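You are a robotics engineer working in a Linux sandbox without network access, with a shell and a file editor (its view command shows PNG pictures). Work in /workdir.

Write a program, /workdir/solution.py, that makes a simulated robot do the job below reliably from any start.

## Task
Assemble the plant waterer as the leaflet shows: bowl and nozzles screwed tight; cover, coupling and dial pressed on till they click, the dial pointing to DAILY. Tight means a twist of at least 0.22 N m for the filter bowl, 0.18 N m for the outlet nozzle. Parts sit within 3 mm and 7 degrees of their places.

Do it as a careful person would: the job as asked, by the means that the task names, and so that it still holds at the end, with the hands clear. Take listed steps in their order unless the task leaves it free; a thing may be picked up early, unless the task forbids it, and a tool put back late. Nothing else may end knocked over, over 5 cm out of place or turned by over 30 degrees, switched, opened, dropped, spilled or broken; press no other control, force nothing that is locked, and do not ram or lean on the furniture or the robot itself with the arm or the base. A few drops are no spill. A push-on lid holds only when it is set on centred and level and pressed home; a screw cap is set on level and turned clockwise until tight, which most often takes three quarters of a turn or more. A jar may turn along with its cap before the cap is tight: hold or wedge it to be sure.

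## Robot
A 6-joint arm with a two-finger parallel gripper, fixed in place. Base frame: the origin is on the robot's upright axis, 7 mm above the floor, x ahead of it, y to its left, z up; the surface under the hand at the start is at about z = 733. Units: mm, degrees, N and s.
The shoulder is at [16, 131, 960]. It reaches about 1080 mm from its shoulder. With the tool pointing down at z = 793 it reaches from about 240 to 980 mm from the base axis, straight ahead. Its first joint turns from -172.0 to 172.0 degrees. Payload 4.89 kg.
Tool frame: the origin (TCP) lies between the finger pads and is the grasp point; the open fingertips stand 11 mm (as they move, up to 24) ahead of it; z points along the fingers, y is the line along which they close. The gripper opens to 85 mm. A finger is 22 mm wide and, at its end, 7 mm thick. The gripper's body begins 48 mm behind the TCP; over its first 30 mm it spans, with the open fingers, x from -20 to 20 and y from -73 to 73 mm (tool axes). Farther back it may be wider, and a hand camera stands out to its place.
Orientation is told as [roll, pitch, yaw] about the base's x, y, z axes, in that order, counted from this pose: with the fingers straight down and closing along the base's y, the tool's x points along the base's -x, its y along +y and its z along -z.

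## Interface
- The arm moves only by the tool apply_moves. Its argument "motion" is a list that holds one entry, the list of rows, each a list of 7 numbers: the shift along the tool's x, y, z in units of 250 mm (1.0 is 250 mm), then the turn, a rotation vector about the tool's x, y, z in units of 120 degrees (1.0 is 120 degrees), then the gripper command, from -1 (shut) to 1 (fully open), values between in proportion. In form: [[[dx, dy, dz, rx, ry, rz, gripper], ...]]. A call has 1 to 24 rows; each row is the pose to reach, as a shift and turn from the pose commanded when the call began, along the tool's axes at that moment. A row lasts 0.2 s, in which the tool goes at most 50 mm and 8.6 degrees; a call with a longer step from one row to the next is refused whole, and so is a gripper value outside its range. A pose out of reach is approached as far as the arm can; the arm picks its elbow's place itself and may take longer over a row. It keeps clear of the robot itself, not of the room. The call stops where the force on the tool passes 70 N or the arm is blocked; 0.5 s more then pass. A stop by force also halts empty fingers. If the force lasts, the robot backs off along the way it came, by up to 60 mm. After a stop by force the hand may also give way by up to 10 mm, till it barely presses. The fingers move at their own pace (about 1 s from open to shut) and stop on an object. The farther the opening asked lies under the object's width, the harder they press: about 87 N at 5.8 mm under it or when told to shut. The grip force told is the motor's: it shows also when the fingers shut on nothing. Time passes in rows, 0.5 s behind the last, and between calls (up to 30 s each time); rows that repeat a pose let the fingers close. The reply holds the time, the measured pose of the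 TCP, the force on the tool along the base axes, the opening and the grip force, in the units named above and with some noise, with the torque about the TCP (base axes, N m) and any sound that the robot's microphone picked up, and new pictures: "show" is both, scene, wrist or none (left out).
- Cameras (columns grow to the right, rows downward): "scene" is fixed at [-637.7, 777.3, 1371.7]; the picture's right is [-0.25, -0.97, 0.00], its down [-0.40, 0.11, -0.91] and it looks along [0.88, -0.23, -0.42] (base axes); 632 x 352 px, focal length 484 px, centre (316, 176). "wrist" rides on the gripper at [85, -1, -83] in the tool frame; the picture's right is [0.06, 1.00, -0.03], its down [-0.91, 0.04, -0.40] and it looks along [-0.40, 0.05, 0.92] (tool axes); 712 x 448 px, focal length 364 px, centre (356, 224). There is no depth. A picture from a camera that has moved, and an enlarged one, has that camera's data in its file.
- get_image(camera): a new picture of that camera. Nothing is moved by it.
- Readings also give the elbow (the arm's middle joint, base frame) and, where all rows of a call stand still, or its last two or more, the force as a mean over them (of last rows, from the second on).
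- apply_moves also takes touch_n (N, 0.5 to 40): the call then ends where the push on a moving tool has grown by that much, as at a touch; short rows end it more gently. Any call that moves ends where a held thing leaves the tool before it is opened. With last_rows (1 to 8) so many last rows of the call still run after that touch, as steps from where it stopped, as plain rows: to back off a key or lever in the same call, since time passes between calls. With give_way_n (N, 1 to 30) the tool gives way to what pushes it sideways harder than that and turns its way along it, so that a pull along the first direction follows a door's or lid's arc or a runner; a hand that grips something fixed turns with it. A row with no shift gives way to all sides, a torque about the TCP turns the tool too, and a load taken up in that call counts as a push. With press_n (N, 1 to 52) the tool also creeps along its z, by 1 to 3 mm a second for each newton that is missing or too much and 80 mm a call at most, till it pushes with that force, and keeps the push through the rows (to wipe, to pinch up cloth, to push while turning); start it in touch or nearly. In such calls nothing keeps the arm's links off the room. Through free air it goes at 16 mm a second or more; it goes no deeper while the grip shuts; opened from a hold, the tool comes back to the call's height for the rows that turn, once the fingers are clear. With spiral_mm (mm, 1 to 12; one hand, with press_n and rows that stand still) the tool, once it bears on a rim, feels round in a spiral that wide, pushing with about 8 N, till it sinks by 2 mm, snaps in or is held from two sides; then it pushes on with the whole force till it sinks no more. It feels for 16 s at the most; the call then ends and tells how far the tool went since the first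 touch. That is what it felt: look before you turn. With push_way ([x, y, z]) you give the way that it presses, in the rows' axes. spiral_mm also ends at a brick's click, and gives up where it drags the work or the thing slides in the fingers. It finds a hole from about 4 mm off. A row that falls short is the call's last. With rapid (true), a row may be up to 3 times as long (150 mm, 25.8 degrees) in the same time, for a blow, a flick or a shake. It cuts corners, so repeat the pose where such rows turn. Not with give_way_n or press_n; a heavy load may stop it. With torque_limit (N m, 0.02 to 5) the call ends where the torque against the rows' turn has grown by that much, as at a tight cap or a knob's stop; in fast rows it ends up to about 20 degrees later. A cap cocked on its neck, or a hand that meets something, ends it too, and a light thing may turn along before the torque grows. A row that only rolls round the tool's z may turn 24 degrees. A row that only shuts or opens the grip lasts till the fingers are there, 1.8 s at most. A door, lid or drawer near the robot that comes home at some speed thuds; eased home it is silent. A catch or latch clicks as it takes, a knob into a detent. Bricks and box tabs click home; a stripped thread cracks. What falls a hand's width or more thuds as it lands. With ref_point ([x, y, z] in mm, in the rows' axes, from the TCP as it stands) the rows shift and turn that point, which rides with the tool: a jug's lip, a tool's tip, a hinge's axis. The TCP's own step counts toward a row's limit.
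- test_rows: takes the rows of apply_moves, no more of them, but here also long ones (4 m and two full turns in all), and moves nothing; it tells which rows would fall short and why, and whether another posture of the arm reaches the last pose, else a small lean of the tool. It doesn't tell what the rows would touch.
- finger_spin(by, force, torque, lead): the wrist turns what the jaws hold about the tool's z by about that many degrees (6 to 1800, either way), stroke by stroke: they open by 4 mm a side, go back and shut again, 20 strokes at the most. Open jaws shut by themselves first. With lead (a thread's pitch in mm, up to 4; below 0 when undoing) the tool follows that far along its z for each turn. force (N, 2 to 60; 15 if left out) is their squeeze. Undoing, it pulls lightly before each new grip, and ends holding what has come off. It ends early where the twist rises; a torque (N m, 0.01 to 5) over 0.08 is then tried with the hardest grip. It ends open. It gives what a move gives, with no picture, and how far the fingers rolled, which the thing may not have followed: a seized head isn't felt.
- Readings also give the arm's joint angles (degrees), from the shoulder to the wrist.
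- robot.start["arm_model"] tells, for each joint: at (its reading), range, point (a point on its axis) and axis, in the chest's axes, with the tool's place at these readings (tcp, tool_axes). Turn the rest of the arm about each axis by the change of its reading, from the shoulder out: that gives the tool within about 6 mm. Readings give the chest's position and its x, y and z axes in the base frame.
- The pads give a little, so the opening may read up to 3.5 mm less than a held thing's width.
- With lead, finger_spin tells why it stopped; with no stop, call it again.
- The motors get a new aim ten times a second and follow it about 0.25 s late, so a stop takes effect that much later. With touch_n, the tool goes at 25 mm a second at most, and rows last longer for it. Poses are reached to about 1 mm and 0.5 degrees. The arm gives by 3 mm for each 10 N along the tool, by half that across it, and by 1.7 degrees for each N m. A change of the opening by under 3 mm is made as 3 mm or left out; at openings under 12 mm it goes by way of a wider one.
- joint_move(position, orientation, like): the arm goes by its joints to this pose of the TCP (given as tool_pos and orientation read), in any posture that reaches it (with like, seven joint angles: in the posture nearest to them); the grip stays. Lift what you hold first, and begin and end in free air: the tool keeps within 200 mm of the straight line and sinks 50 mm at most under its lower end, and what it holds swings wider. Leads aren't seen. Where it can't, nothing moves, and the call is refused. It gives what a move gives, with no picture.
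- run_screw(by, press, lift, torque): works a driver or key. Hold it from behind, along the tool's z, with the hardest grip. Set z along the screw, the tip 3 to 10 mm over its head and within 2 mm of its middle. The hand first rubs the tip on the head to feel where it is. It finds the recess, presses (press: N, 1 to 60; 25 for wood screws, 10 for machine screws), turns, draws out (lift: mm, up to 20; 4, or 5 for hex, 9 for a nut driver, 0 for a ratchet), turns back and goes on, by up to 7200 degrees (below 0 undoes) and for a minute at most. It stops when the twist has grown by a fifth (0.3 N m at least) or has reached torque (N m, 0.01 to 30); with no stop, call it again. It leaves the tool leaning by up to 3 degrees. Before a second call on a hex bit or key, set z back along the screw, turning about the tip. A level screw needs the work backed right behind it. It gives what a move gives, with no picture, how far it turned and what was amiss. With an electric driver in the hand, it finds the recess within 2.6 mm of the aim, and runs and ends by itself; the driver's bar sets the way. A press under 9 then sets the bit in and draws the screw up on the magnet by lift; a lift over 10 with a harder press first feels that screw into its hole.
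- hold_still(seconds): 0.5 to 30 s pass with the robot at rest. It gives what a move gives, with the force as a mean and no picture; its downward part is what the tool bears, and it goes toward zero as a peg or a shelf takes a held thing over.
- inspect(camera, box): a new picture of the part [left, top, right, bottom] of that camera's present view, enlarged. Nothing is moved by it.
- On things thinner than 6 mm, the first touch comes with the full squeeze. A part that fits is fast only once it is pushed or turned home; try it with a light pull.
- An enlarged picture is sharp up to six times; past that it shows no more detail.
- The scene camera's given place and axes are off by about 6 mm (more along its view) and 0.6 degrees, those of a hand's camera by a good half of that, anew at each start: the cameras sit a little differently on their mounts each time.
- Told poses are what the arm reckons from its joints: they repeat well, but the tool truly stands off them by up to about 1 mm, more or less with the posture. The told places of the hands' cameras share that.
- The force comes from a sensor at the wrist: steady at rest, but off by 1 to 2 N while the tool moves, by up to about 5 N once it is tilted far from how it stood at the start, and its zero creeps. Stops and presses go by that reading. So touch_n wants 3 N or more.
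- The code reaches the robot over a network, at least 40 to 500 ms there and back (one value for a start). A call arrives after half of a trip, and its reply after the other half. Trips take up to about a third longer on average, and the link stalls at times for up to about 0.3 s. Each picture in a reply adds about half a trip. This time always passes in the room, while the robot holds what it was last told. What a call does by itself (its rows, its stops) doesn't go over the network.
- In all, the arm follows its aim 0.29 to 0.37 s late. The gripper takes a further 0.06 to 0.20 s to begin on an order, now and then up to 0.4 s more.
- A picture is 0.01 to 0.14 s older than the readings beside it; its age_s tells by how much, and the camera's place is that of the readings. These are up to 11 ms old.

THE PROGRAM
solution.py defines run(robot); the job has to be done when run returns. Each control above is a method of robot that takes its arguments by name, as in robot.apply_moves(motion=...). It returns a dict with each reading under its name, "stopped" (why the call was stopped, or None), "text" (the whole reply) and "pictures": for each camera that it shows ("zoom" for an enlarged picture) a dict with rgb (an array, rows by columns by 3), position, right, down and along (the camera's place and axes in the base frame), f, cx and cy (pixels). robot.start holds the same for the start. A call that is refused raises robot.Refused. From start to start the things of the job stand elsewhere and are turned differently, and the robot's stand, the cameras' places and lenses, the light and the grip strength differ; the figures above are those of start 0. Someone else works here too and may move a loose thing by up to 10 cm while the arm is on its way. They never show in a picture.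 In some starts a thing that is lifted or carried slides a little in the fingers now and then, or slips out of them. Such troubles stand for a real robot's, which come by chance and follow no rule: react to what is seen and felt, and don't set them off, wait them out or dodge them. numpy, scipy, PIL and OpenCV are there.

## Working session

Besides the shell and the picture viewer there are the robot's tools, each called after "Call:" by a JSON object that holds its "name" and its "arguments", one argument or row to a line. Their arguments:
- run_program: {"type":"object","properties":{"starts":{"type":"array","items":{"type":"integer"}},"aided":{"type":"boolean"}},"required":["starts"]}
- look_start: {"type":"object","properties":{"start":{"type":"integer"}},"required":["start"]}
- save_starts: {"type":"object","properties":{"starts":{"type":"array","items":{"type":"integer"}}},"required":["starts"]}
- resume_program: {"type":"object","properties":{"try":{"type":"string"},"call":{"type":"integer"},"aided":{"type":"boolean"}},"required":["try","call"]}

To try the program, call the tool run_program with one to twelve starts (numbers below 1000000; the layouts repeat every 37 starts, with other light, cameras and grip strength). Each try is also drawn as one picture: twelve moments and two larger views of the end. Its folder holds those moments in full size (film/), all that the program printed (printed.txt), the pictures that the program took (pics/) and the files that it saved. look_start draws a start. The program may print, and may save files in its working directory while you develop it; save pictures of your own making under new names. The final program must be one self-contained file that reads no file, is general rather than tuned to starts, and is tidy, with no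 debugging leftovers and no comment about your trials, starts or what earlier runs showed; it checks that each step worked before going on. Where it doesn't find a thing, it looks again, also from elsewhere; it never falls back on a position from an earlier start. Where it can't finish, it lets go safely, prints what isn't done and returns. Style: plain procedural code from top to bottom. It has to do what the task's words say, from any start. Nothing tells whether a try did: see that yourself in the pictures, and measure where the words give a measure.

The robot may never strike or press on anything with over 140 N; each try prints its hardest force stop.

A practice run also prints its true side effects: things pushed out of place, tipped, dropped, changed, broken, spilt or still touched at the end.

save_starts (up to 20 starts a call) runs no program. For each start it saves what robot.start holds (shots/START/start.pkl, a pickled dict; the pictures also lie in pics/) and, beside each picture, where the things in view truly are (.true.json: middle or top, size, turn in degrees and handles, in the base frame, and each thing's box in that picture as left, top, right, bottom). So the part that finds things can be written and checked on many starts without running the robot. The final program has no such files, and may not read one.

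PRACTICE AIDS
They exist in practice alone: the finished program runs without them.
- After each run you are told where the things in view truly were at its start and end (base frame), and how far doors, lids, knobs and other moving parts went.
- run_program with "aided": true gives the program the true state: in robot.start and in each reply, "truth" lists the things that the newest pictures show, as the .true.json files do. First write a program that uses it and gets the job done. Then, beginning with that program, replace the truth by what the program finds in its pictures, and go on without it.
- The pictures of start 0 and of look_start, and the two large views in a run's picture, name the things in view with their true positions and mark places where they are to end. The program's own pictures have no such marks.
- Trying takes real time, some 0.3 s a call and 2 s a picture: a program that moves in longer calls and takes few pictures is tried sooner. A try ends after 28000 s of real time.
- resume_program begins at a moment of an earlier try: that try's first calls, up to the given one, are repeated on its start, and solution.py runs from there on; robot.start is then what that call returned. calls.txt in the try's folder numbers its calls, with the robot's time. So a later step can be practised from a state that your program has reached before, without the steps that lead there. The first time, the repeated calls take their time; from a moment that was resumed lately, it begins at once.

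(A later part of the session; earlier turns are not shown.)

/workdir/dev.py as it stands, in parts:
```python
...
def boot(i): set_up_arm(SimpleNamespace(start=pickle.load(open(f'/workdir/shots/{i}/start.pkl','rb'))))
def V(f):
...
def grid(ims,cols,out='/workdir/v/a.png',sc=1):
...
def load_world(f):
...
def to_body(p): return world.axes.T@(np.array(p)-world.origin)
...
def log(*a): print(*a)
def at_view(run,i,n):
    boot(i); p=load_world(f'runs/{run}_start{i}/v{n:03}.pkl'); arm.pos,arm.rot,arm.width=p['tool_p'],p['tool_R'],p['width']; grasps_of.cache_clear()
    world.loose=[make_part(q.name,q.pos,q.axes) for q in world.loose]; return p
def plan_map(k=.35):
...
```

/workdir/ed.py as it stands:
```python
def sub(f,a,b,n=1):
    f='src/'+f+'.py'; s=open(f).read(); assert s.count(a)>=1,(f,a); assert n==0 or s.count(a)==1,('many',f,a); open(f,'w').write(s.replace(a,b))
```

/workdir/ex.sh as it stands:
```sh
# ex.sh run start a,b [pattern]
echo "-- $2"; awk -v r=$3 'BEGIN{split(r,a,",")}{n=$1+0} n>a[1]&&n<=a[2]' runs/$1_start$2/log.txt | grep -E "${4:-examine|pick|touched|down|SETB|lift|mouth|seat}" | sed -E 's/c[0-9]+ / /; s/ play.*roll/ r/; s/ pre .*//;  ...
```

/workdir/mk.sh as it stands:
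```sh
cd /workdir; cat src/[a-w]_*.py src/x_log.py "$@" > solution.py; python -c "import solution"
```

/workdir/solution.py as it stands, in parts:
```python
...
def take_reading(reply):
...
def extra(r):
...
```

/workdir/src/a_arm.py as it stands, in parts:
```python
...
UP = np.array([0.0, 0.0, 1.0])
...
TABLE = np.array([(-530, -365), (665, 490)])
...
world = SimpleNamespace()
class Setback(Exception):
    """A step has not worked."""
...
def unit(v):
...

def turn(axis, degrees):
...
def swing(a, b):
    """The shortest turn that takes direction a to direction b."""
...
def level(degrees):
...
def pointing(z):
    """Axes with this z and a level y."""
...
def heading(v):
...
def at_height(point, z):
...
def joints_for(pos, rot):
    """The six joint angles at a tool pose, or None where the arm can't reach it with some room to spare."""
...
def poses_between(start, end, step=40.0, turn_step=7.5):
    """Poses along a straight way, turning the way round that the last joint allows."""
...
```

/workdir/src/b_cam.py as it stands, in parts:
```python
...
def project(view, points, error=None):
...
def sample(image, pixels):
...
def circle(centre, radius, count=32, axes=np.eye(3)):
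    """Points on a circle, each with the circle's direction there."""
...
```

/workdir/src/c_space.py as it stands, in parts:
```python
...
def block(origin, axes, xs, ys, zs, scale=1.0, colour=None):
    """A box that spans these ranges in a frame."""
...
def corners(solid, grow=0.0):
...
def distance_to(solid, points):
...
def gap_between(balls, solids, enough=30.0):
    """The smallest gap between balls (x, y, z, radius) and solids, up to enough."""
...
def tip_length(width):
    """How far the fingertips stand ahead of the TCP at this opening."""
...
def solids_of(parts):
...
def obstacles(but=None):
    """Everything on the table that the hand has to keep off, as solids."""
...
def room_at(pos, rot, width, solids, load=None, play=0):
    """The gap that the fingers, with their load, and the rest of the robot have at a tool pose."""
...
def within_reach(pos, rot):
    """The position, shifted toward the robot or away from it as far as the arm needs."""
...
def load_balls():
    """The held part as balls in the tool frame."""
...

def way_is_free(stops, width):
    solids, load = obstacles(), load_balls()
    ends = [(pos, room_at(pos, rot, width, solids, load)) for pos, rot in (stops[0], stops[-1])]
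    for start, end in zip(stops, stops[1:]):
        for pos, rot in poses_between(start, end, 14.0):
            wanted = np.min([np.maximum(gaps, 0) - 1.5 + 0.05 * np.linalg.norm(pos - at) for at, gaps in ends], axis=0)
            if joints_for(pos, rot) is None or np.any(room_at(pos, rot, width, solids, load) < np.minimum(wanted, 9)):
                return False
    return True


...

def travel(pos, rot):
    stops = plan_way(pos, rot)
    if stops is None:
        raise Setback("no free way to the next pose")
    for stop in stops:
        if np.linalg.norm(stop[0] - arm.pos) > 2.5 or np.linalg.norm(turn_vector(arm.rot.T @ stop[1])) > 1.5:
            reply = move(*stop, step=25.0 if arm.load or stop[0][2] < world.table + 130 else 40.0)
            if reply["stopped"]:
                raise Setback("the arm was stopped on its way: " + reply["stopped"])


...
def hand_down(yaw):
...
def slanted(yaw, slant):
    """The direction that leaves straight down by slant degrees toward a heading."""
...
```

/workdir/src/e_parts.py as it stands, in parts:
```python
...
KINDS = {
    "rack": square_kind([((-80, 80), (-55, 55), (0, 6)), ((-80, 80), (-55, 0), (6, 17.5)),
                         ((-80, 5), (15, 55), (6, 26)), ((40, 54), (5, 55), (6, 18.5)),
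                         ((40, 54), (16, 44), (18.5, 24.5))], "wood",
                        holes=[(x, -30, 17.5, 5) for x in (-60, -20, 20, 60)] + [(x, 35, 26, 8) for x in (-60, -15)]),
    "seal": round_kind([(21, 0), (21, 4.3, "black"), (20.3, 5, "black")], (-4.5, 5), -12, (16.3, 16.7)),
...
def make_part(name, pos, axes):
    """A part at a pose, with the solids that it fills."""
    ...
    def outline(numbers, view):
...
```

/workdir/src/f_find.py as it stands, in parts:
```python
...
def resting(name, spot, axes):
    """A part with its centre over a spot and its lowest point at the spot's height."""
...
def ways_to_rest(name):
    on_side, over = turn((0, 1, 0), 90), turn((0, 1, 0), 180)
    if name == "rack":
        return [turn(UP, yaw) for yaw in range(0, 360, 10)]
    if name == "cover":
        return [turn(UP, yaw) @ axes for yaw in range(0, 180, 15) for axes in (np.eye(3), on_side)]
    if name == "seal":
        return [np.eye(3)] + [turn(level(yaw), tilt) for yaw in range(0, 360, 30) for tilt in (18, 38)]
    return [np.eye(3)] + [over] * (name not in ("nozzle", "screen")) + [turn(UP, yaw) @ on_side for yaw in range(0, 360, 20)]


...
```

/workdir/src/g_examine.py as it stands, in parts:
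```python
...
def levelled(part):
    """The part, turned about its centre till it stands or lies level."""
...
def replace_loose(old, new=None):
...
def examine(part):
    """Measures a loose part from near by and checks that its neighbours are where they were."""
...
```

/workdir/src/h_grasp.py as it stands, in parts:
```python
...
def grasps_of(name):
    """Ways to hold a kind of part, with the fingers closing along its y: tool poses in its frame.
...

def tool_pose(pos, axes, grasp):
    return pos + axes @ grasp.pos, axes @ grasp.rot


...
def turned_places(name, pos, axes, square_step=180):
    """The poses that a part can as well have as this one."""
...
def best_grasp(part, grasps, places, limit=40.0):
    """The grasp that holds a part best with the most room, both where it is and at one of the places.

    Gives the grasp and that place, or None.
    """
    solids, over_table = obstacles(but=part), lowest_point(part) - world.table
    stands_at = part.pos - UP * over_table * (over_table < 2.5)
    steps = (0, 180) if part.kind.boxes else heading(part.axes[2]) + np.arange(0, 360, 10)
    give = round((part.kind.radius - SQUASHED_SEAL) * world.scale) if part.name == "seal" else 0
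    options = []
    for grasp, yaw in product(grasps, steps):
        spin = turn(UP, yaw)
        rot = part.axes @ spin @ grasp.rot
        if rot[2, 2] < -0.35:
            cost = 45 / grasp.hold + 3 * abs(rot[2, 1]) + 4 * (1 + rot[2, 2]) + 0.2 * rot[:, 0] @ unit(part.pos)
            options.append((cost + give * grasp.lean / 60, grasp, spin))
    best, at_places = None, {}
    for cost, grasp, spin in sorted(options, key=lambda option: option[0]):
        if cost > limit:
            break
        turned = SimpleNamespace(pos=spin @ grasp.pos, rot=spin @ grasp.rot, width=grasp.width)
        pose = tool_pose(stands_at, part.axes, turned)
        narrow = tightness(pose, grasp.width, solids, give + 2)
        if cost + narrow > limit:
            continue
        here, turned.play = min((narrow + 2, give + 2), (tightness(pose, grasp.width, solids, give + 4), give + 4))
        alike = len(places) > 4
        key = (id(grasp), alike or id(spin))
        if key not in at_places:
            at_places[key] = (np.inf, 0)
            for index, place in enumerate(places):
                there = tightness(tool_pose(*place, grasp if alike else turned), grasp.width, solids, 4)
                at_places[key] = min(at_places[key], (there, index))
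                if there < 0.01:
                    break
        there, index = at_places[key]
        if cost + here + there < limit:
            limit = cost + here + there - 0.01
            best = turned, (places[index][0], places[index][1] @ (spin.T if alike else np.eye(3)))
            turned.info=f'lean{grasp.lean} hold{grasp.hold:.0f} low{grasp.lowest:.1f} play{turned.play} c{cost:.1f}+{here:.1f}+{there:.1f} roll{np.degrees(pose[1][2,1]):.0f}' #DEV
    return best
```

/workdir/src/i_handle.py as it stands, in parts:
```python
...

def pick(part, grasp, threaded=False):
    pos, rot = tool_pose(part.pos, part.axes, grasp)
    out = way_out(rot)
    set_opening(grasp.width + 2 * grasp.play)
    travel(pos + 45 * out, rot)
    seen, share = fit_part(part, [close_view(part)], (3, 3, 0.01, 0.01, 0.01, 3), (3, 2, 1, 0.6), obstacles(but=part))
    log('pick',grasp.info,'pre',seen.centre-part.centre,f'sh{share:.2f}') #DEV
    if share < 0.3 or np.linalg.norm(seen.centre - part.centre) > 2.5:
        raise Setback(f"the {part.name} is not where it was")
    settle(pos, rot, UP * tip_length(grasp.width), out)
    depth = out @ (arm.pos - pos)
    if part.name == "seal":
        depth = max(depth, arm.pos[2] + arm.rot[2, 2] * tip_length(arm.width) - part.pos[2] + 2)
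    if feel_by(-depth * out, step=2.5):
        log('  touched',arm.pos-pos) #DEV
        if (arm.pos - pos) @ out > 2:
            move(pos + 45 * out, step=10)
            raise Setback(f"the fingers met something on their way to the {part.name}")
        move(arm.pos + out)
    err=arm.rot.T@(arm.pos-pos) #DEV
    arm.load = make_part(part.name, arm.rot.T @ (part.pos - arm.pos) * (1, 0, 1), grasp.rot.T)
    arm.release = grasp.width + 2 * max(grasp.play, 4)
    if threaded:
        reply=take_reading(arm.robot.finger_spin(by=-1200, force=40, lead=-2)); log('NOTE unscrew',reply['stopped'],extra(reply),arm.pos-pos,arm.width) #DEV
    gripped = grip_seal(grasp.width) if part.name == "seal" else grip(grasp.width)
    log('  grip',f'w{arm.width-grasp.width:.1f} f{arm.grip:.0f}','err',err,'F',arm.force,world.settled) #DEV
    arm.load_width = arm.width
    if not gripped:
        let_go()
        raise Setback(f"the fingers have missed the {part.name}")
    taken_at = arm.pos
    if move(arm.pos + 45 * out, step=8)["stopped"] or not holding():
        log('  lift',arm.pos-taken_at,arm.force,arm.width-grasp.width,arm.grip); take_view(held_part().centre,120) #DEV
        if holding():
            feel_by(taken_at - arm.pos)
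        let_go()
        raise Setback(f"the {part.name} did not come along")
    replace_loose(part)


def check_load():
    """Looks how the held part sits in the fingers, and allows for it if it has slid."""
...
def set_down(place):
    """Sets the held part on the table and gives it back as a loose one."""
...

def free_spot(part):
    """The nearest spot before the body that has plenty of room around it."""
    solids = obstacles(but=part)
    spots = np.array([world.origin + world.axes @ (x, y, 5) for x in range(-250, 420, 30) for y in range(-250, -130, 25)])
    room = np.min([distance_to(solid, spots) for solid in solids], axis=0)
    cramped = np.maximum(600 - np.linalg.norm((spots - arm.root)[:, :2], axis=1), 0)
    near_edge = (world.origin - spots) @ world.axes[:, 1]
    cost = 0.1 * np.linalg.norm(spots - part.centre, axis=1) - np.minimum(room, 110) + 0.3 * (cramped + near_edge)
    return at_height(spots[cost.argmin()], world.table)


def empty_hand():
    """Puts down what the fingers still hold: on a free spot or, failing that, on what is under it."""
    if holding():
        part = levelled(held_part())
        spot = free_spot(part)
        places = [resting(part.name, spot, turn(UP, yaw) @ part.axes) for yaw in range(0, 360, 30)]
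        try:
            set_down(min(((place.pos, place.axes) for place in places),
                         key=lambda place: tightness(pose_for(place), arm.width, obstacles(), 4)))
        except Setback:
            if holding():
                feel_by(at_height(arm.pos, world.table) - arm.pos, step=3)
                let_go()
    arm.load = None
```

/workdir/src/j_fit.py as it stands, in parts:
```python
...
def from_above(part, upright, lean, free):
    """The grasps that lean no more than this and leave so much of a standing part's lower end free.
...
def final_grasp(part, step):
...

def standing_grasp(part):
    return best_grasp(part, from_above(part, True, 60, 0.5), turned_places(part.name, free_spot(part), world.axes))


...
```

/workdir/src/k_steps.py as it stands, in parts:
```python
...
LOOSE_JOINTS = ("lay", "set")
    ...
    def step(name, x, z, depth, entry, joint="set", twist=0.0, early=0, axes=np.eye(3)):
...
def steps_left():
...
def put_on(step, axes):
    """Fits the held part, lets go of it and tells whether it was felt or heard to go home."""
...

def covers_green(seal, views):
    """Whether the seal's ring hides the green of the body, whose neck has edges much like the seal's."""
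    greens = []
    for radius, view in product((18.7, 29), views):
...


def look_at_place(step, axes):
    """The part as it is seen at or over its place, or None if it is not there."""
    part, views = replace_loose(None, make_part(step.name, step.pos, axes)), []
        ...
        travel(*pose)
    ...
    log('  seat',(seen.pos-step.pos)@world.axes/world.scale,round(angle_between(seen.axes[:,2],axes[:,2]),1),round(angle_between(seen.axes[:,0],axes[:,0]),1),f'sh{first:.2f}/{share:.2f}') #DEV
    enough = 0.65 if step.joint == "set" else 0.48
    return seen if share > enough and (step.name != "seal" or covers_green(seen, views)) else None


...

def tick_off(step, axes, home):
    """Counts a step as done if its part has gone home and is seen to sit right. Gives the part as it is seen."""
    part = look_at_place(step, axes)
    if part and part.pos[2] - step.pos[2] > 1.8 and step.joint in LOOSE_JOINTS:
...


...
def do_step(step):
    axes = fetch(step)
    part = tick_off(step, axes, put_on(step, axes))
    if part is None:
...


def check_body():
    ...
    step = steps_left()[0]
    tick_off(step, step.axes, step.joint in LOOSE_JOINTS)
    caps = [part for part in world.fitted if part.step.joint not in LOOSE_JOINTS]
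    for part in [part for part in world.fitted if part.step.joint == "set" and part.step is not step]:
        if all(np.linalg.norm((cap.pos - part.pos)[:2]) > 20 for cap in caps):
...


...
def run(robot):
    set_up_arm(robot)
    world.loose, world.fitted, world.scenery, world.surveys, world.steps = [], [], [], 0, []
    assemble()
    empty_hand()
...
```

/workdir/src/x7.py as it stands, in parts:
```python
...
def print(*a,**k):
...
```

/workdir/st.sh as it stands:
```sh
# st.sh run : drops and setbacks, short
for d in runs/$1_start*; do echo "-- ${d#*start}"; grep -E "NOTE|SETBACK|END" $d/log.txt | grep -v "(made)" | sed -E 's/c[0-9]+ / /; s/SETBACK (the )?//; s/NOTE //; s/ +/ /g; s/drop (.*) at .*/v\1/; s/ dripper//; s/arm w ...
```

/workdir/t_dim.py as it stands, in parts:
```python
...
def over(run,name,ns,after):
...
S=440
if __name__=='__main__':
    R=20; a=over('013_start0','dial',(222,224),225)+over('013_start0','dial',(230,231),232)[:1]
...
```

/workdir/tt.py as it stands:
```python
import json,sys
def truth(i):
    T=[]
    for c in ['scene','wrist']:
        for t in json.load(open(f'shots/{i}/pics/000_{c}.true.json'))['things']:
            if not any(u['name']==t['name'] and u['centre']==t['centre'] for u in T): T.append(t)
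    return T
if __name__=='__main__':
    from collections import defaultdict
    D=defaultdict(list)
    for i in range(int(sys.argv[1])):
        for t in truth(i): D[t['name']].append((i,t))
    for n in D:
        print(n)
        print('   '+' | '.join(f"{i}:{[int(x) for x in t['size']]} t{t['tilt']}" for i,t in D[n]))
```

View /workdir/v/a.png

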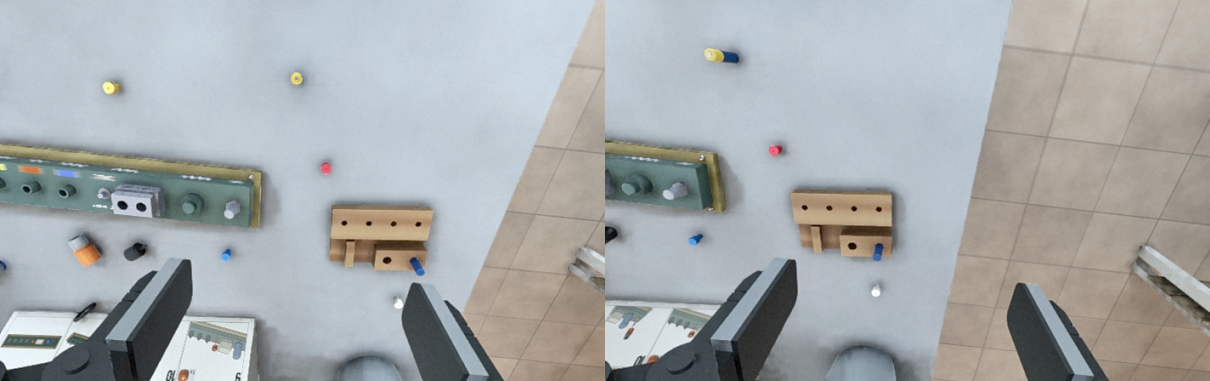

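```bash
cd /workdir && python - <<'E'
from ed import sub
sub('f_find','''def find_scenery(views):''','''def leaflet_block(xs, fronts):
    """The leaflet, which leans back from the longest straight stretch of the fronts, and which fronts are its own."""
    lines = [y + slope * xs for y in range(170, 400, 2) for slope in np.linspace(-0.25, 0.25, 51)]
    on_line = max((np.abs(fronts - ys) < 5 for ys in lines), key=np.sum)
    on_line &= np.abs(xs - np.median(xs[on_line])) < 290
    if on_line.sum() < 30:
        return [], np.zeros(len(xs), bool)
    slope, y = np.polyfit(xs[on_line], fronts[on_line], 1)
    left, right = xs[on_line][[0, -1]]
    log('leaflet',on_line.sum(),round(left),round(right),round(y),round(slope,3)) #DEV
    axes = world.axes @ turn(UP, np.degrees(slope)) @ turn((1, 0, 0), -LEAFLET_LEAN)
    solid = block(world.origin + world.axes @ (0, y + 3, 0), axes, (left - 10, right + 10), (0, 200), (0, 380))
    return [solid], (xs > left) & (xs < right) & (fronts > y + slope * xs - 25)


def find_scenery(views):''')
sub('f_find','''    fronts = grey_opening(fronts, 9) // 10 * 10
''','''    leaflet, own = leaflet_block(xs[0], fronts)
    world.fronts=fronts #DEV
    fronts = grey_opening(np.where(own, TABLE[1, 1] - 40, fronts), 9) // 10 * 10
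''')
sub('f_find','    return [block(world.origin, world.axes, *box) for box in boxes]','    return leaflet + [block(world.origin, world.axes, *box) for box in boxes]')
sub('a_arm','''
arm = SimpleNamespace()''','''LEAFLET_LEAN = 30

arm = SimpleNamespace()''')
E
cat > /tmp/e.py <<'E'
exec(open('dev.py').read())
ims=[]
for run,i,n,mid in [('026',0,195,[825,675,863]),('026',10,421,[758,659,871]),('026',3,0,[874,681,875]),('026',1,0,0),('026',4,0,0),('025',5,0,0),('025',9,0,0),('024',6,0,0),('024',7,0,0),('024',8,0,0),('024',11,0,0),('021',2,0,0)]:
    n=n or int(re.search(r'(\d+)c\d+ survey',open(f'runs/{run}_start{i}/log.txt').read())[1])
    at_view(run,i,n+1); vs=[V(f'runs/{run}_start{i}/v{k:03}.pkl') for k in range(n-(14 if run>'024' else 9),n+1)]
    world.scenery=find_scenery(vs); s=world.scenery[0]
    if mid: print('   mid',distance_to(s,np.array(mid,float)).round(),'nearest part',min(distance_to(s,corners(q)).min() for q in solids_of(world.loose)).round(1))
    im=plan_map(.2)
    for k,f in enumerate(world.fronts): im[int((510-f)*.2),int((40+5*k)*.2)]=(255,0,0)
    ims.append(im)
grid(ims,4)
E
python /tmp/e.py
```

```text
leaflet 64 -175 240 264 -0.018
   mid -19.0 nearest part -0.4
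leaflet 66 -160 285 245 0.082
   mid -23.0 nearest part 3.1
leaflet 89 -80 365 252 -0.086
   mid -20.0 nearest part 41.3
leaflet 88 -25 415 278 -0.009
leaflet 83 -145 265 276 -0.003
leaflet 88 -95 340 260 -0.043
leaflet 77 -75 345 278 -0.053
leaflet 86 -245 180 284 0.024
leaflet 88 -20 415 258 0.028
leaflet 91 -60 390 274 -0.028
leaflet 64 -145 270 282 0.041
leaflet 90 -145 300 270 -0.017
```

View /workdir/v/a.png

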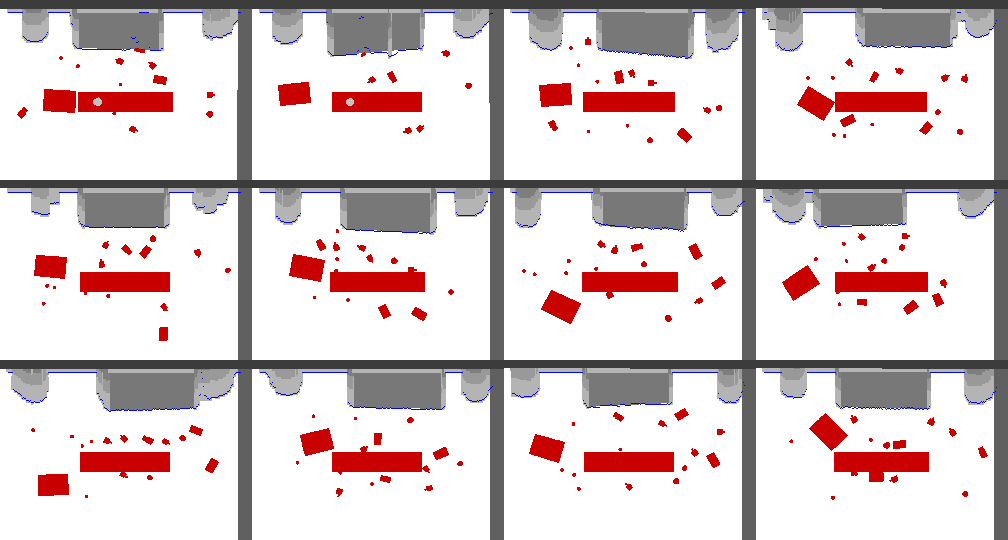

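```bash
cd /workdir && python - <<'E'
from ed import sub
# grasps
sub('h_grasp','''def tool_pose(pos, axes, grasp):''','''@cache
def makeshift_grasps(name):
    """More ways to get a round part out of a tight spot: by its two ends, and a dripper by its stem."""
    kind, holds = KINDS[name], []
    for depth, flip in product((-1, 1, 3, 6) * (not kind.boxes), (0, 180)):
        rot = turn((1, 0, 0), 90) @ turn(UP, flip)
        holds += [(kind.height / 2, x, depth, rot, kind.height) for x in (0, -5, 5, -8, 8)]
        if "dripper" in name and depth > 0:
            holds.append((-0.5, 0, depth, turn((0, 1, 0), 90) @ turn(UP, flip), 2 * kind.outline[0, 0]))
    return [SimpleNamespace(pos=z * world.scale * UP + rot @ (x, 0, depth - tip_length(width * world.scale)), rot=rot,
                            width=width * world.scale, lean=90, hold=4 + min(depth, 3) / 3 - abs(x) / 10)
            for z, x, depth, rot, width in holds]


def tool_pose(pos, axes, grasp):''')
sub('h_grasp','low{grasp.lowest:.1f}','w{grasp.width:.0f}')
sub('h_grasp','''    options = []
    for grasp, yaw in product(grasps, steps):
        spin = turn(UP, yaw)
        rot = part.axes @ spin @ grasp.rot
        if rot[2, 2] < -0.35:
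            cost = 45 / grasp.hold + 3 * abs(rot[2, 1]) + 4 * (1 + rot[2, 2]) + 0.2 * rot[:, 0] @ unit(part.pos)
            options.append((cost + give * grasp.lean / 60, grasp, spin))
''','''    failed = [closing for centre, closing in world.failed_grasps if np.linalg.norm(centre - part.centre) < 12]
    options = []
    for grasp, spin in product(grasps, [turn(UP, yaw) for yaw in steps]):
        rot = part.axes @ spin @ grasp.rot
        if rot[2, 2] < -0.35 and sum(abs(closing @ rot[:, 1]) > 0.85 for closing in failed) < 2:
            cost = 45 / grasp.hold + 3 * abs(rot[2, 1]) + 4 * (1 + rot[2, 2]) + 0.2 * rot[:, 0] @ unit(part.pos)
            options.append((cost + give * grasp.lean / 60, grasp, spin))
''')
sub('h_grasp','''    Gives the grasp and that place, or None.
''','''    Gives the grasp and that place, or None. A way to close the fingers that has failed twice here is left out.
''')
sub('k_steps','''    world.loose, world.fitted, world.scenery, world.surveys, world.steps = [], [], [], 0, []
''','''    world.loose, world.fitted, world.scenery, world.steps, world.failed_grasps, world.surveys = [], [], [], [], [], 0
''')
sub('i_handle','''    travel(pos + 45 * out, rot)
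    seen, share''','''    world.failed_grasps.append((part.centre, rot[:, 1]))
    travel(pos + 45 * out, rot)
    seen, share''')
sub('i_handle','''    replace_loose(part)


def check_load''','''    world.failed_grasps.clear()
    replace_loose(part)


def check_load''')
sub('i_handle','''def pick(part, grasp, threaded=False):
''','''def pick(part, grasp, threaded=False):
    """Takes a part and lifts it. The grasp counts as failed until the part has come along."""
''')
sub('i_handle','''    arm.load = make_part(part.name, arm.rot.T @ (part.pos - arm.pos) * (1, 0, 1), grasp.rot.T)
''','''    centred = arm.rot.T @ (part.centre - arm.pos) * (1, 0, 1)
    arm.load = make_part(part.name, centred - grasp.rot[2] * part.kind.height * world.scale / 2, grasp.rot.T)
''')
# free spots
s=open('src/i_handle.py').read()
a=s[s.index('def free_spot(part):'):s.index('def empty_hand():')]
sub('i_handle',a,'''def free_spots(part):
    """A few spots before the body that have room around them and keep off the table's edge, the best one first."""
    solids = obstacles(but=part)
    spots = np.array([world.origin + world.axes @ (x, y, 5) for x in range(-280, 400, 30) for y in range(-250, -130, 25)])
    room = np.min([distance_to(solid, spots) for solid in solids], axis=0)
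    cramped = np.maximum(600 - np.linalg.norm((spots - arm.root)[:, :2], axis=1), 0)
    near_edge = (world.origin - spots) @ world.axes[:, 1]
    cost = 0.1 * np.linalg.norm(spots - part.centre, axis=1) - np.minimum(room, 110) + 0.3 * (cramped + near_edge)
    best = []
    for _ in range(3):
        best.append(at_height(spots[cost.argmin()], world.table))
        cost[np.linalg.norm(spots - best[-1], axis=1) < 160] = np.inf
    return best


''')
sub('i_handle','spot = free_spot(part)','spot = free_spots(part)[0]')
s=open('src/j_fit.py').read()
a=s[s.index('def standing_grasp(part):'):]
sub('j_fit',a,'''def standing_grasp(part, spot):
    return best_grasp(part, from_above(part, True, 60, 0.5), turned_places(part.name, spot, world.axes, 30))


def laying_grasp(part, spot, top_first):
    """A grasp to lay a part on a spot, if it can be done with its top or its foot toward the robot.

    If the hand can't lean enough, the part is set down aslant, so that it tips over.
    """
    upward = round(part.axes[2, 2])
    ways = [(0, 0)] + [(25 * upward, 0), (40 * upward, 0), (35 * upward, 10)] * abs(upward)
    if part.name == "seal":
        ways = [(65, 4), (35, 4)]
    for (slant, lift), yaw in product(ways, (180, 90, 0) if top_first else (0, 90, 180)):
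        axes = pointing(slanted(heading(spot - arm.root) + yaw, 90 + slant))
        places = [resting(part.name, *place) for place in turned_places(part.name, spot + lift * UP, axes, 90)]
        plan = best_grasp(part, grasps_of(part.name) + makeshift_grasps(part.name),
                          [(place.pos, place.axes) for place in places])
        if plan:
            return plan
    return None


def moving_grasp(part, spots, upright):
    """A grasp to stand a part on one of the spots or, if it can't be stood in one go, to lay it there."""
    if best_grasp(part, grasps_of(part.name) + makeshift_grasps(part.name), None):
        plans = chain((standing_grasp(part, spot) for spot in spots if upright),
                      (laying_grasp(part, spot, upright) for spot in spots))
        return next(filter(None, plans), None)
    return None


def make_room_round(part):
    """Moves the nearest neighbour that can be taken out of the way."""
    for other in sorted(world.loose, key=lambda other: np.linalg.norm(other.centre - part.centre)):
        if other is not part and other.name != "rack" and np.linalg.norm(other.centre - part.centre) < 170:
            other = examine(other)
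            plan = moving_grasp(other, [spot for spot in free_spots(other) if np.linalg.norm(spot - part.centre) > 180], True)
            if plan:
                pick(other, plan[0])
                set_down(plan[1])
                return
    world.failed_grasps.clear()
    raise Setback(f"the fingers can't get at the {part.name}")


def fetch(step):
    """Takes a part for a step, held so that it can be fitted, and gives the axes that it will have there."""
    parts = [part for part in world.loose if part.name == step.name]
    if not parts:
        raise Setback(f"the {step.name} is not to be seen")
    part = max(parts, key=lambda part: 200 * part.axes[:, 2] @ step.axes[:, 2]
               + gap_between(np.array([[*part.centre, 0]]), obstacles(but=part), 90)
               + 500 * (np.linalg.norm(part.centre - step.pos) < 50))
    used = []
    for _ in range(6):
        part = examine(part)
        plan = final_grasp(part, step)
        if plan:
            pick(part, plan[0])
            return plan[1][1]
        spots = sorted(free_spots(part), key=lambda spot: sum(np.linalg.norm(spot - old) < 80 for old in used[1:]))
        plan = moving_grasp(part, spots, step.axes[2, 2] > 0)
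        if plan:
            pick(part, plan[0])
            part = set_down(plan[1])
            used.append(part.centre)
        else:
            make_room_round(part)
    raise Setback(f"the {step.name} could not be turned the right way up")
''')
sub('h_grasp','''        here, turned.play = min(''','''        if places is None:
            return turned, None
        here, turned.play = min(''')
sub('h_grasp','both where it is and at one of the places.','both where it is and at one of the places, if any.')
sub('f_find','for tilt in (18, 38)]','for tilt in (18, 38, 64, 90)]')
# ways
s=open('src/c_space.py').read()
a=s[s.index('def way_is_free('):s.index('def travel(')]
sub('c_space',a,'''def way_is_free(stops, margin):
    """Whether the robot keeps a margin all along a way, but near ends that have less room themselves."""
    solids, load = obstacles(), load_balls()
    ends = [(pos, room_at(pos, rot, arm.width, solids, load)) for pos, rot in (stops[0], stops[-1])]
    for start, end in zip(stops, stops[1:]):
        for pos, rot in poses_between(start, end, 14.0):
            wanted = np.min([np.maximum(gaps, 0) - 1.5 + 0.05 * np.linalg.norm(pos - at) for at, gaps in ends], axis=0)
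            room = room_at(pos, rot, arm.width, solids, load)
            if joints_for(pos, rot) is None or np.any(room < np.minimum(wanted, margin)):
                return False
    return True


def plan_way(pos, rot):
    """The stops of the lowest free way to a pose: up, across and down; if need be with the hand upright on a detour."""
    start, end = (arm.pos, arm.rot), (pos, rot)
    middle = arm.root + 620 * level(heading(arm.pos + pos - 2 * arm.root))
    upright = [(p, swing(r[:, 2], -UP) @ r) for p, r in (start, end)]
    detours = [], upright, [(middle, arm.rot), (middle, hand_down(heading(middle))), (middle, rot)]
    for margin, detour, lift in product((9, 2.5), detours, (0, 20, 45, 75, 110, 160, 220)):
        z = max(arm.pos[2], pos[2]) + lift
        high = [(within_reach(at_height(p, z), r), r) for p, r in (start, *detour, end)]
        if way_is_free([start, *high, end], margin):
            return [*high, end]
    return None


''')
# checks on the body
sub('k_steps','''def look_at_place(step, axes):
    """The part as it is seen at or over its place, or None if it is not there."""''','''def look_at_place(step, axes, enough):
    """The part as it is seen at or over its place, or None if not enough of its outline is there."""''')
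sub('k_steps','''    enough = 0.65 if step.joint == "set" else 0.48
    return seen if share > enough and (step.name != "seal" or covers_green(seen, views)) else None''','''    there = share > 0.45 and covers_green(seen, views) if step.name == "seal" else share > enough
    return seen if there else None''')
sub('k_steps','def tick_off(step, axes, home):','def tick_off(step, axes, home, enough=0.69):')
sub('k_steps','part = look_at_place(step, axes)','part = look_at_place(step, axes, enough)',0)
sub('k_steps','put_on(step, axes))','put_on(step, axes), 0.62 if step.joint == "set" else 0.5)')
sub('k_steps','''    tick_off(step, step.axes, step.joint in LOOSE_JOINTS)
    caps = [part for part in world.fitted if part.step.joint not in LOOSE_JOINTS]
''','''    fallen_on = tick_off(step, step.axes, step.joint in LOOSE_JOINTS)
    caps = [part for part in world.fitted if part.step.joint not in LOOSE_JOINTS] + [fallen_on] * bool(fallen_on)
''')
E
cat > t_chain.py <<'E'
exec(open('dev.py').read())
from multiprocessing import Pool
def chain_of(part,st):
    ch=''; world.failed_grasps=[]; t=time.time()
    for _ in range(5):
        pl=final_grasp(part,st); kind='F'
        if not pl: pl=moving_grasp(part,free_spots(part),st.axes[2,2]>0); kind='M'
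        if not pl: ch+='NONE'; break
        ch+=kind+re.sub(r'lean(\d+) hold(\d+).*',r'\1/\2',pl[0].info)
        if kind=='F': break
        q=make_part(part.name,*pl[1])
        if part.name=='seal': q=make_part('seal',q.pos,np.eye(3))
        q=levelled(q); part=replace_loose(part,resting(q.name,at_height(q.centre,world.table),q.axes))
    else: ch+='LOOP'
    return ch+f'({time.time()-t:.0f}s)'
def case(a):
    run,i,n,name=a; p=at_view(run,i,n+1); pt=pickle.load(open(f'runs/{run}_start{i}/v{n:03}.pkl','rb'))['point']
    m=max(int(x) for x in re.findall(r'(\d+)c\d+ survey',open(f'runs/{run}_start{i}/log.txt').read()) if int(x)<n)
    world.scenery=find_scenery([V(f'runs/{run}_start{i}/v{k:03}.pkl') for k in range(m-14,m+1)])
    part=min((q for q in world.loose if name in q.name),key=lambda q:np.linalg.norm(q.centre-pt))
    return name+' '+chain_of(part,steps_left()[0])
if __name__=='__main__':
  def log(*a): pass
  with Pool(2) as p: print('\n'.join(p.map(case,[('026',0,199,'battery'),('026',0,429,'red'),('026',1,327,'cover'),('026',1,816,'yellow'),('026',10,425,'white'),('026',4,102,'bowl')],1)))
E
OMP_NUM_THREADS=1 python t_chain.py
```

```text
battery M90/4F120/10(2s)
red M90/4M60/5M10/8M10/8M10/8LOOP(9s)
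cover M60/24F0/18(0s)
yellow M90/4M60/5F0/5(2s)
white M90/4M60/5F0/5(3s)
bowl M60/24F0/23(1s)
```

```bash
cd /workdir && cat > /tmp/e.py <<'E'
exec(open('dev.py').read())
p=at_view('026',0,430); world.failed_grasps=[]; st=steps_left()[0]; print(st.name,[(q.name,to_body(q.centre).round().tolist()) for q in world.loose if abs(to_body(q.centre)[1])<70])
E
python /tmp/e.py
```

```text
red dripper [('rack', [-262.0, 4.0, 13.0]), ('coupling', [-446.0, -54.0, 14.0]), ('nozzle', [496.0, 37.0, 12.0]), ('dial', [489.0, -62.0, 9.0]), ('red dripper', [27.0, 66.0, 8.0]), ('red dripper', [158.0, -0.0, 49.0])]
```

```bash
cd /workdir && python - <<'E'
from ed import sub
s=open('src/k_steps.py').read()
a=s[s.index('def covers_green('):s.index('def look_at_place(')]
sub('k_steps',a,'''def ring_tones(part, views, radius):
    """The logarithm of the colour on a ring round a part's top."""
    ring = circle(2 * part.centre - part.pos, radius * world.scale, 48, part.axes)[:, :3]
    return np.median([np.log(sample(view.image, project(view, ring)[None])[0] + 15) for view in views], axis=(0, 1))


def has_own_colour(part, views):
    """Tells the seal and the drippers from their empty seats on the green body, whose edges are much like theirs."""
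    if part.name == "seal":
        return (ring_tones(part, views, 18.7) - ring_tones(part, views, 29)) @ (-1, 2, -1) < -0.15
    return "dripper" not in part.name or max(ring_tones(part, views, 4) - ring_tones(part, views, 16)) > 0.25


''')
sub('k_steps','''    there = share > 0.45 and covers_green(seen, views) if step.name == "seal" else share > enough
    return seen if there else None''','''    return seen if share > enough and has_own_colour(seen, views) else None''')
sub('k_steps','def tick_off(step, axes, home, enough=0.69):','def tick_off(step, axes, home, enough=0.62):')
sub('k_steps','0.62 if step.joint == "set" else 0.5)','0.55)')
E
cat > /tmp/e.py <<'E'
exec(open('dev.py').read())
A=[];S=[];O={}
for d in sorted(glob.glob('runs/02[2456]_start*')):
    run,i=d[5:8],int(d[14:]); boot(i)
    for l in open(d+'/log.txt'):
        m=re.match(r'(\d+)c\d+ +seat .*/(\d\.\d+)',l)
        if not m: continue
        n=int(m[1]); p=load_world(f'{d}/v{n:03}.pkl'); part=world.loose[-1]; vs=[V(f'{d}/v{k:03}.pkl') for k in (n-1,n)]
        if 'dripper' in part.name: A.append((round(float(max(ring_tones(part,vs,4)-ring_tones(part,vs,16))),2),float(m[2])))
        elif part.name=='seal': S.append((round(float((ring_tones(part,vs,18.7)-ring_tones(part,vs,29))@(-1,2,-1)),2),float(m[2])))
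        else: O.setdefault(part.name,[]).append(float(m[2]))
A=np.array(A); lo=A[A[:,0]<.25]; hi=A[A[:,0]>=.25]; print('dripper absent',len(lo),lo.max(0),'there',len(hi),hi.min(0),np.sort(hi[:,1])[:4])
S=np.array(S); lo=S[S[:,0]>-.15]; hi=S[S[:,0]<=-.15]; print('seal absent',len(lo),lo.min(0),lo.max(0),'there',len(hi),hi.max(0),hi.min(0))
for k,v in O.items(): v=np.sort(v); print(k,v[v<.62][-3:],v[v>=.62][:4])
E
python /tmp/e.py
```

```text
dripper absent 33 [-0.12  0.69] there 157 [0.81 0.74] [0.74 0.78 0.81 0.81]
seal absent 13 [-0.05  0.18] [0.03 0.54] there 18 [-0.18  0.95] [-0.56  0.73]
screen [0.36 0.37] [0.85 0.86 0.87 0.88]
bowl [0.42 0.43 0.44] [0.64 0.7  0.7  0.71]
battery [0.53 0.54 0.55] [0.81 0.83 0.85 0.88]
cover [0.48 0.48 0.48] [0.87 0.89 0.91 0.94]
nozzle [0.25 0.26 0.26] [0.76 0.78 0.8  0.8 ]
dial [0.28] [0.86 0.86 0.87 0.87]
coupling [0.24 0.28] [0.66 0.69 0.72 0.75]
```

```bash
cd /workdir && python - <<'E'
from ed import sub
sub('k_steps','@ (-1, 2, -1) < -0.15','@ (-1, 2, -1) < -0.11')
sub('k_steps','''def look_at_place(step, axes, enough):
    """The part as it is seen at or over its place, or None if not enough of its outline is there."""''','''def look_at_place(step, axes):
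    """The part as it is seen at or over its place, or None if it is not there."""''')
sub('k_steps','''    return seen if share > enough and''','''    enough = 0.68 if step.name == "battery" else 0.54
    return seen if share > enough and''')
sub('k_steps',', home, enough=0.62):',', home):')
sub('k_steps','look_at_place(step, axes, enough)','look_at_place(step, axes)',0)
sub('k_steps','put_on(step, axes), 0.55)','put_on(step, axes))')
sub('i_handle','''        reply=take_reading(arm.robot.finger_spin(by=-1200, force=40, lead=-2)); log('NOTE unscrew',reply['stopped'],extra(reply),arm.pos-pos,arm.width) #DEV
''','''        take_reading(arm.robot.finger_spin(by=-1200, force=40, lead=-2))
        log('NOTE unscrew',arm.pos-pos,arm.width) #DEV
''')
E
echo "TRIES_PER_STEP=4" >> src/x7.py; sh mk.sh src/x7.py; python -m pyflakes solution.py 2>&1 | head -5; grep -n "free_spot(" solution.py
```

```text
python3.13: No module named pyflakes
```

Call:
{"name": "run_program", "arguments": {
  "starts": [6,7,8,11,5]
}}

```text
start 6: the program ran to its end; ended at 4461 s after 2048 calls; force stops 0; side effects: none; picture: runs/027_start6/film.png
truly, at the start (base frame, mm): filter seal middle [196.0, 768.0, 770.0], turned -13.0 degrees; filter screen middle [513.0, 520.0, 773.0], turned -89.0 degrees; timer battery middle [202.0, 536.0, 774.0], turned 106.0 degrees; timer battery middle [97.0, 795.0, 779.0], turned -13.0 degrees; blue dripper middle [285.0, 775.0, 759.0], turned -29.0 degrees; red dripper middle [238.0, 582.0, 759.0], turned 158.0 degrees; yellow dripper middle [438.0, 726.0, 759.0], turned -95.0 degrees; white dripper middle [383.0, 659.0, 759.0], turned -84.0 degrees; filter bowl middle [433.0, 265.0, 770.0], turned 170.0 degrees; battery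 cover middle [553.0, 192.0, 767.0], turned -118.0 degrees; timer dial middle [621.0, 501.0, 758.0], turned -51.0 degrees; hose coupling middle [286.0, 462.0, 764.0], turned 130.0 degrees; outlet nozzle middle [449.0, 543.0, 762.0], turned 169.0 degrees; outlet nozzle middle [523.0, 691.0, 762.0], turned -95.0 degrees; outlet nozzle middle [634.0, 225.0, 762.0], turned 64.0 degrees; outlet nozzle middle [676.0, 526.0, 762.0], turned 135.0 degrees
truly, at the end (base frame, mm): filter seal middle [331.0, 561.0, 788.0], turned 49.0 degrees; timer battery middle [260.0, 272.0, 756.0], turned -7.0 degrees; filter bowl middle [330.0, 561.0, 823.0], turned 43.0 degrees; battery cover middle [379.0, 508.0, 821.0], turned 133.0 degrees; timer dial middle [418.0, 467.0, 797.0], turned -47.0 degrees; hose coupling middle [291.0, 603.0, 815.0], turned 105.0 degrees; outlet nozzle middle [554.0, 321.0, 808.0], turned -81.0 degrees; outlet nozzle middle [486.0, 394.0, 808.0], turned 151.0 degrees; outlet nozzle middle [452.0, 431.0, 808.0], turned -67.0 degrees; outlet nozzle middle [520.0, 358.0, 808.0], turned 162.0 degrees; parts block middle [160.0, 762.0, 762.0], turned -14.0 degrees; leaflet middle [639.0, 798.0, 883.0], turned -45.0 degrees
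practice drops 12 steps given up ['battery']

start 7: the program ran to its end; ended at 5392 s after 2452 calls; force stops 0; side effects: none; picture: runs/027_start7/film.png
truly, at the start (base frame, mm): filter seal middle [210.0, 598.0, 758.0], turned -38.0 degrees; filter screen middle [551.0, 319.0, 761.0], turned 177.0 degrees; timer battery middle [395.0, 658.0, 761.0], turned -50.0 degrees; timer battery middle [135.0, 663.0, 767.0], turned -38.0 degrees; blue dripper middle [386.0, 727.0, 748.0], turned -47.0 degrees; red dripper middle [259.0, 877.0, 748.0], turned 28.0 degrees; yellow dripper middle [444.0, 646.0, 748.0], turned 138.0 degrees; white dripper middle [247.0, 451.0, 748.0], turned 123.0 degrees; filter bowl middle [825.0, 164.0, 758.0], turned -162.0 degrees; battery cover middle [878.0, 350.0, 755.0], turned 121.0 degrees; timer dial middle [804.0, 365.0, 746.0], turned 158.0 degrees; hose coupling middle [665.0, 469.0, 752.0], turned 112.0 degrees; outlet nozzle middle [459.0, 411.0, 750.0], turned -77.0 degrees; outlet nozzle middle [577.0, 556.0, 750.0], turned 94.0 degrees; outlet nozzle middle [507.0, 593.0, 750.0], turned -60.0 degrees; outlet nozzle middle [728.0, 401.0, 750.0], turned -66.0 degrees
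truly, at the end (base frame, mm): filter seal middle [404.0, 547.0, 776.0], turned 10.0 degrees; red dripper middle [607.0, 733.0, 745.0], turned -58.0 degrees; yellow dripper middle [608.0, 374.0, 785.0], turned 58.0 degrees; white dripper middle [644.0, 342.0, 785.0], turned 26.0 degrees; filter bowl middle [404.0, 546.0, 809.0], turned -146.0 degrees; battery cover middle [457.0, 501.0, 807.0], turned -40.0 degrees; timer dial middle [498.0, 467.0, 784.0], turned -40.0 degrees; hose coupling middle [361.0, 582.0, 801.0], turned -74.0 degrees; outlet nozzle middle [574.0, 222.0, 750.0], turned -133.0 degrees; outlet nozzle middle [571.0, 405.0, 798.0], turned 40.0 degrees; outlet nozzle middle [581.0, 940.0, 750.0], turned -101.0 degrees; outlet nozzle middle [534.0, 436.0, 794.0], turned -83.0 degrees; parts block middle [158.0, 603.0, 750.0], turned -38.0 degrees
practice drops 11 steps given up ['red dripper', 'nozzle', 'nozzle', 'nozzle']

start 8: the program ran to its end; ended at 7291 s after 2832 calls; force stops 1, the hardest at 90 N; side effects: none; picture: runs/027_start8/film.png
truly, at the start (base frame, mm): filter seal middle [365.0, 801.0, 758.0], turned -31.0 degrees; filter screen middle [753.0, 230.0, 762.0], turned 75.0 degrees; timer battery middle [531.0, 754.0, 762.0], turned 7.0 degrees; timer battery middle [280.0, 859.0, 767.0], turned -149.0 degrees; blue dripper middle [389.0, 909.0, 748.0], turned -30.0 degrees; red dripper middle [171.0, 796.0, 748.0], turned -91.0 degrees; yellow dripper middle [366.0, 460.0, 748.0], turned -30.0 degrees; white dripper middle [290.0, 612.0, 748.0], turned -153.0 degrees; filter bowl middle [719.0, 332.0, 758.0], turned 162.0 degrees; battery cover middle [541.0, 604.0, 756.0], turned -133.0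 degrees; timer dial middle [724.0, 559.0, 747.0], turned 139.0 degrees; hose coupling middle [432.0, 432.0, 752.0], turned 125.0 degrees; outlet nozzle middle [216.0, 544.0, 750.0], turned -145.0 degrees; outlet nozzle middle [611.0, 323.0, 750.0], turned -98.0 degrees; outlet nozzle middle [461.0, 615.0, 750.0], turned -11.0 degrees; outlet nozzle middle [552.0, 249.0, 750.0], turned 156.0 degrees
truly, at the end (base frame, mm): filter seal middle [363.0, 618.0, 776.0], turned -105.0 degrees; red dripper middle [221.0, 576.0, 745.0], turned 131.0 degrees; yellow dripper middle [556.0, 431.0, 785.0], turned 156.0 degrees; white dripper middle [590.0, 398.0, 785.0], turned -159.0 degrees; filter bowl middle [362.0, 617.0, 810.0], turned 32.0 degrees; battery cover middle [413.0, 569.0, 808.0], turned -44.0 degrees; timer dial middle [451.0, 532.0, 784.0], turned -44.0 degrees; hose coupling middle [303.0, 237.0, 752.0], turned 99.0 degrees; outlet nozzle middle [486.0, 498.0, 795.0], turned -82.0 degrees; outlet nozzle middle [611.0, 323.0, 750.0], turned -98.0 degrees; outlet nozzle middle [521.0, 465.0, 798.0], turned 121.0 degrees; outlet nozzle middle [552.0, 249.0, 750.0], turned 156.0 degrees
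practice drops 10 steps given up ['red dripper', 'nozzle', 'nozzle', 'nozzle', 'coupling']

start 11: the program ran to its end; ended at 5418 s after 2413 calls; force stops 0; side effects: none; picture: runs/027_start11/film.png
truly, at the start (base frame, mm): filter seal middle [232.0, 735.0, 755.0], turned 128.0 degrees; filter screen middle [642.0, 235.0, 759.0], turned 97.0 degrees; timer battery middle [454.0, 513.0, 759.0], turned 1.0 degrees; timer battery middle [177.0, 818.0, 764.0], turned 19.0 degrees; blue dripper middle [171.0, 496.0, 745.0], turned 66.0 degrees; red dripper middle [358.0, 760.0, 745.0], turned -84.0 degrees; yellow dripper middle [196.0, 564.0, 745.0], turned 158.0 degrees; white dripper middle [165.0, 621.0, 745.0], turned 22.0 degrees; filter bowl middle [776.0, 170.0, 755.0], turned -100.0 degrees; battery cover middle [801.0, 448.0, 752.0], turned 169.0 degrees; timer dial middle [566.0, 211.0, 744.0], turned 75.0 degrees; hose coupling middle [553.0, 642.0, 749.0], turned 106.0 degrees; outlet nozzle middle [368.0, 344.0, 747.0], turned -90.0 degrees; outlet nozzle middle [700.0, 470.0, 747.0], turned 115.0 degrees; outlet nozzle middle [729.0, 265.0, 747.0], turned -90.0 degrees; outlet nozzle middle [896.0, 254.0, 747.0], turned 137.0 degrees
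truly, at the end (base frame, mm): filter seal middle [345.0, 524.0, 773.0], turned 51.0 degrees; filter bowl middle [345.0, 524.0, 807.0], turned 62.0 degrees; battery cover middle [398.0, 478.0, 805.0], turned 140.0 degrees; timer dial middle [440.0, 443.0, 781.0], turned -41.0 degrees; hose coupling middle [302.0, 560.0, 799.0], turned -27.0 degrees; outlet nozzle middle [551.0, 349.0, 792.0], turned 38.0 degrees; outlet nozzle middle [588.0, 318.0, 792.0], turned 135.0 degrees; outlet nozzle middle [477.0, 412.0, 792.0], turned -10.0 degrees; outlet nozzle middle [514.0, 381.0, 796.0], turned 38.0 degrees; parts block middle [180.0, 753.0, 747.0], turned -57.0 degrees; leaflet middle [693.0, 732.0, 864.0], turned -38.0 degrees
practice drops 10 steps given up ['nozzle', 'red dripper']

start 5: the program ran to its end; ended at 6675 s after 2778 calls; force stops 1, the hardest at 88 N; side effects: drip nozzle on the floor; picture: runs/027_start5/film.png
truly, at the start (base frame, mm): filter seal middle [437.0, 801.0, 757.0], turned -60.0 degrees; filter screen middle [769.0, 201.0, 760.0], turned -178.0 degrees; timer battery middle [303.0, 703.0, 760.0], turned -51.0 degrees; timer battery middle [390.0, 894.0, 766.0], turned -60.0 degrees; blue dripper middle [630.0, 831.0, 746.0], turned -45.0 degrees; red dripper middle [474.0, 705.0, 746.0], turned 146.0 degrees; yellow dripper middle [403.0, 566.0, 746.0], turned 24.0 degrees; white dripper middle [523.0, 739.0, 746.0], turned -131.0 degrees; filter bowl middle [581.0, 251.0, 756.0], turned -77.0 degrees; battery cover middle [477.0, 391.0, 754.0], turned 62.0 degrees; timer dial middle [701.0, 519.0, 744.0], turned -155.0 degrees; hose coupling middle [524.0, 850.0, 750.0], turned 65.0 degrees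; outlet nozzle middle [644.0, 687.0, 748.0], turned 109.0 degrees; outlet nozzle middle [567.0, 787.0, 748.0], turned 60.0 degrees; outlet nozzle middle [631.0, 615.0, 748.0], turned -104.0 degrees; outlet nozzle middle [728.0, 420.0, 748.0], turned -51.0 degrees
truly, at the end (base frame, mm): filter seal middle [476.0, 621.0, 775.0], turned -139.0 degrees; timer battery middle [203.0, 664.0, 743.0], turned -112.0 degrees; white dripper middle [580.0, 627.0, 742.0], turned -149.0 degrees; filter bowl middle [475.0, 620.0, 816.0], turned 159.0 degrees; battery cover middle [523.0, 565.0, 808.0], turned 131.0 degrees; timer dial middle [560.0, 522.0, 783.0], turned -50.0 degrees; hose coupling middle [437.0, 665.0, 802.0], turned -14.0 degrees; outlet nozzle middle [625.0, 445.0, 795.0], turned 89.0 degrees; outlet nozzle middle [592.0, 483.0, 795.0], turned -84.0 degrees; outlet nozzle middle [658.0, 407.0, 795.0], turned -85.0 degrees; parts block middle [389.0, 826.0, 748.0], turned -60.0 degrees
practice drops 13 steps given up ['bowl', 'screen', 'battery', 'white dripper', 'nozzle']
```

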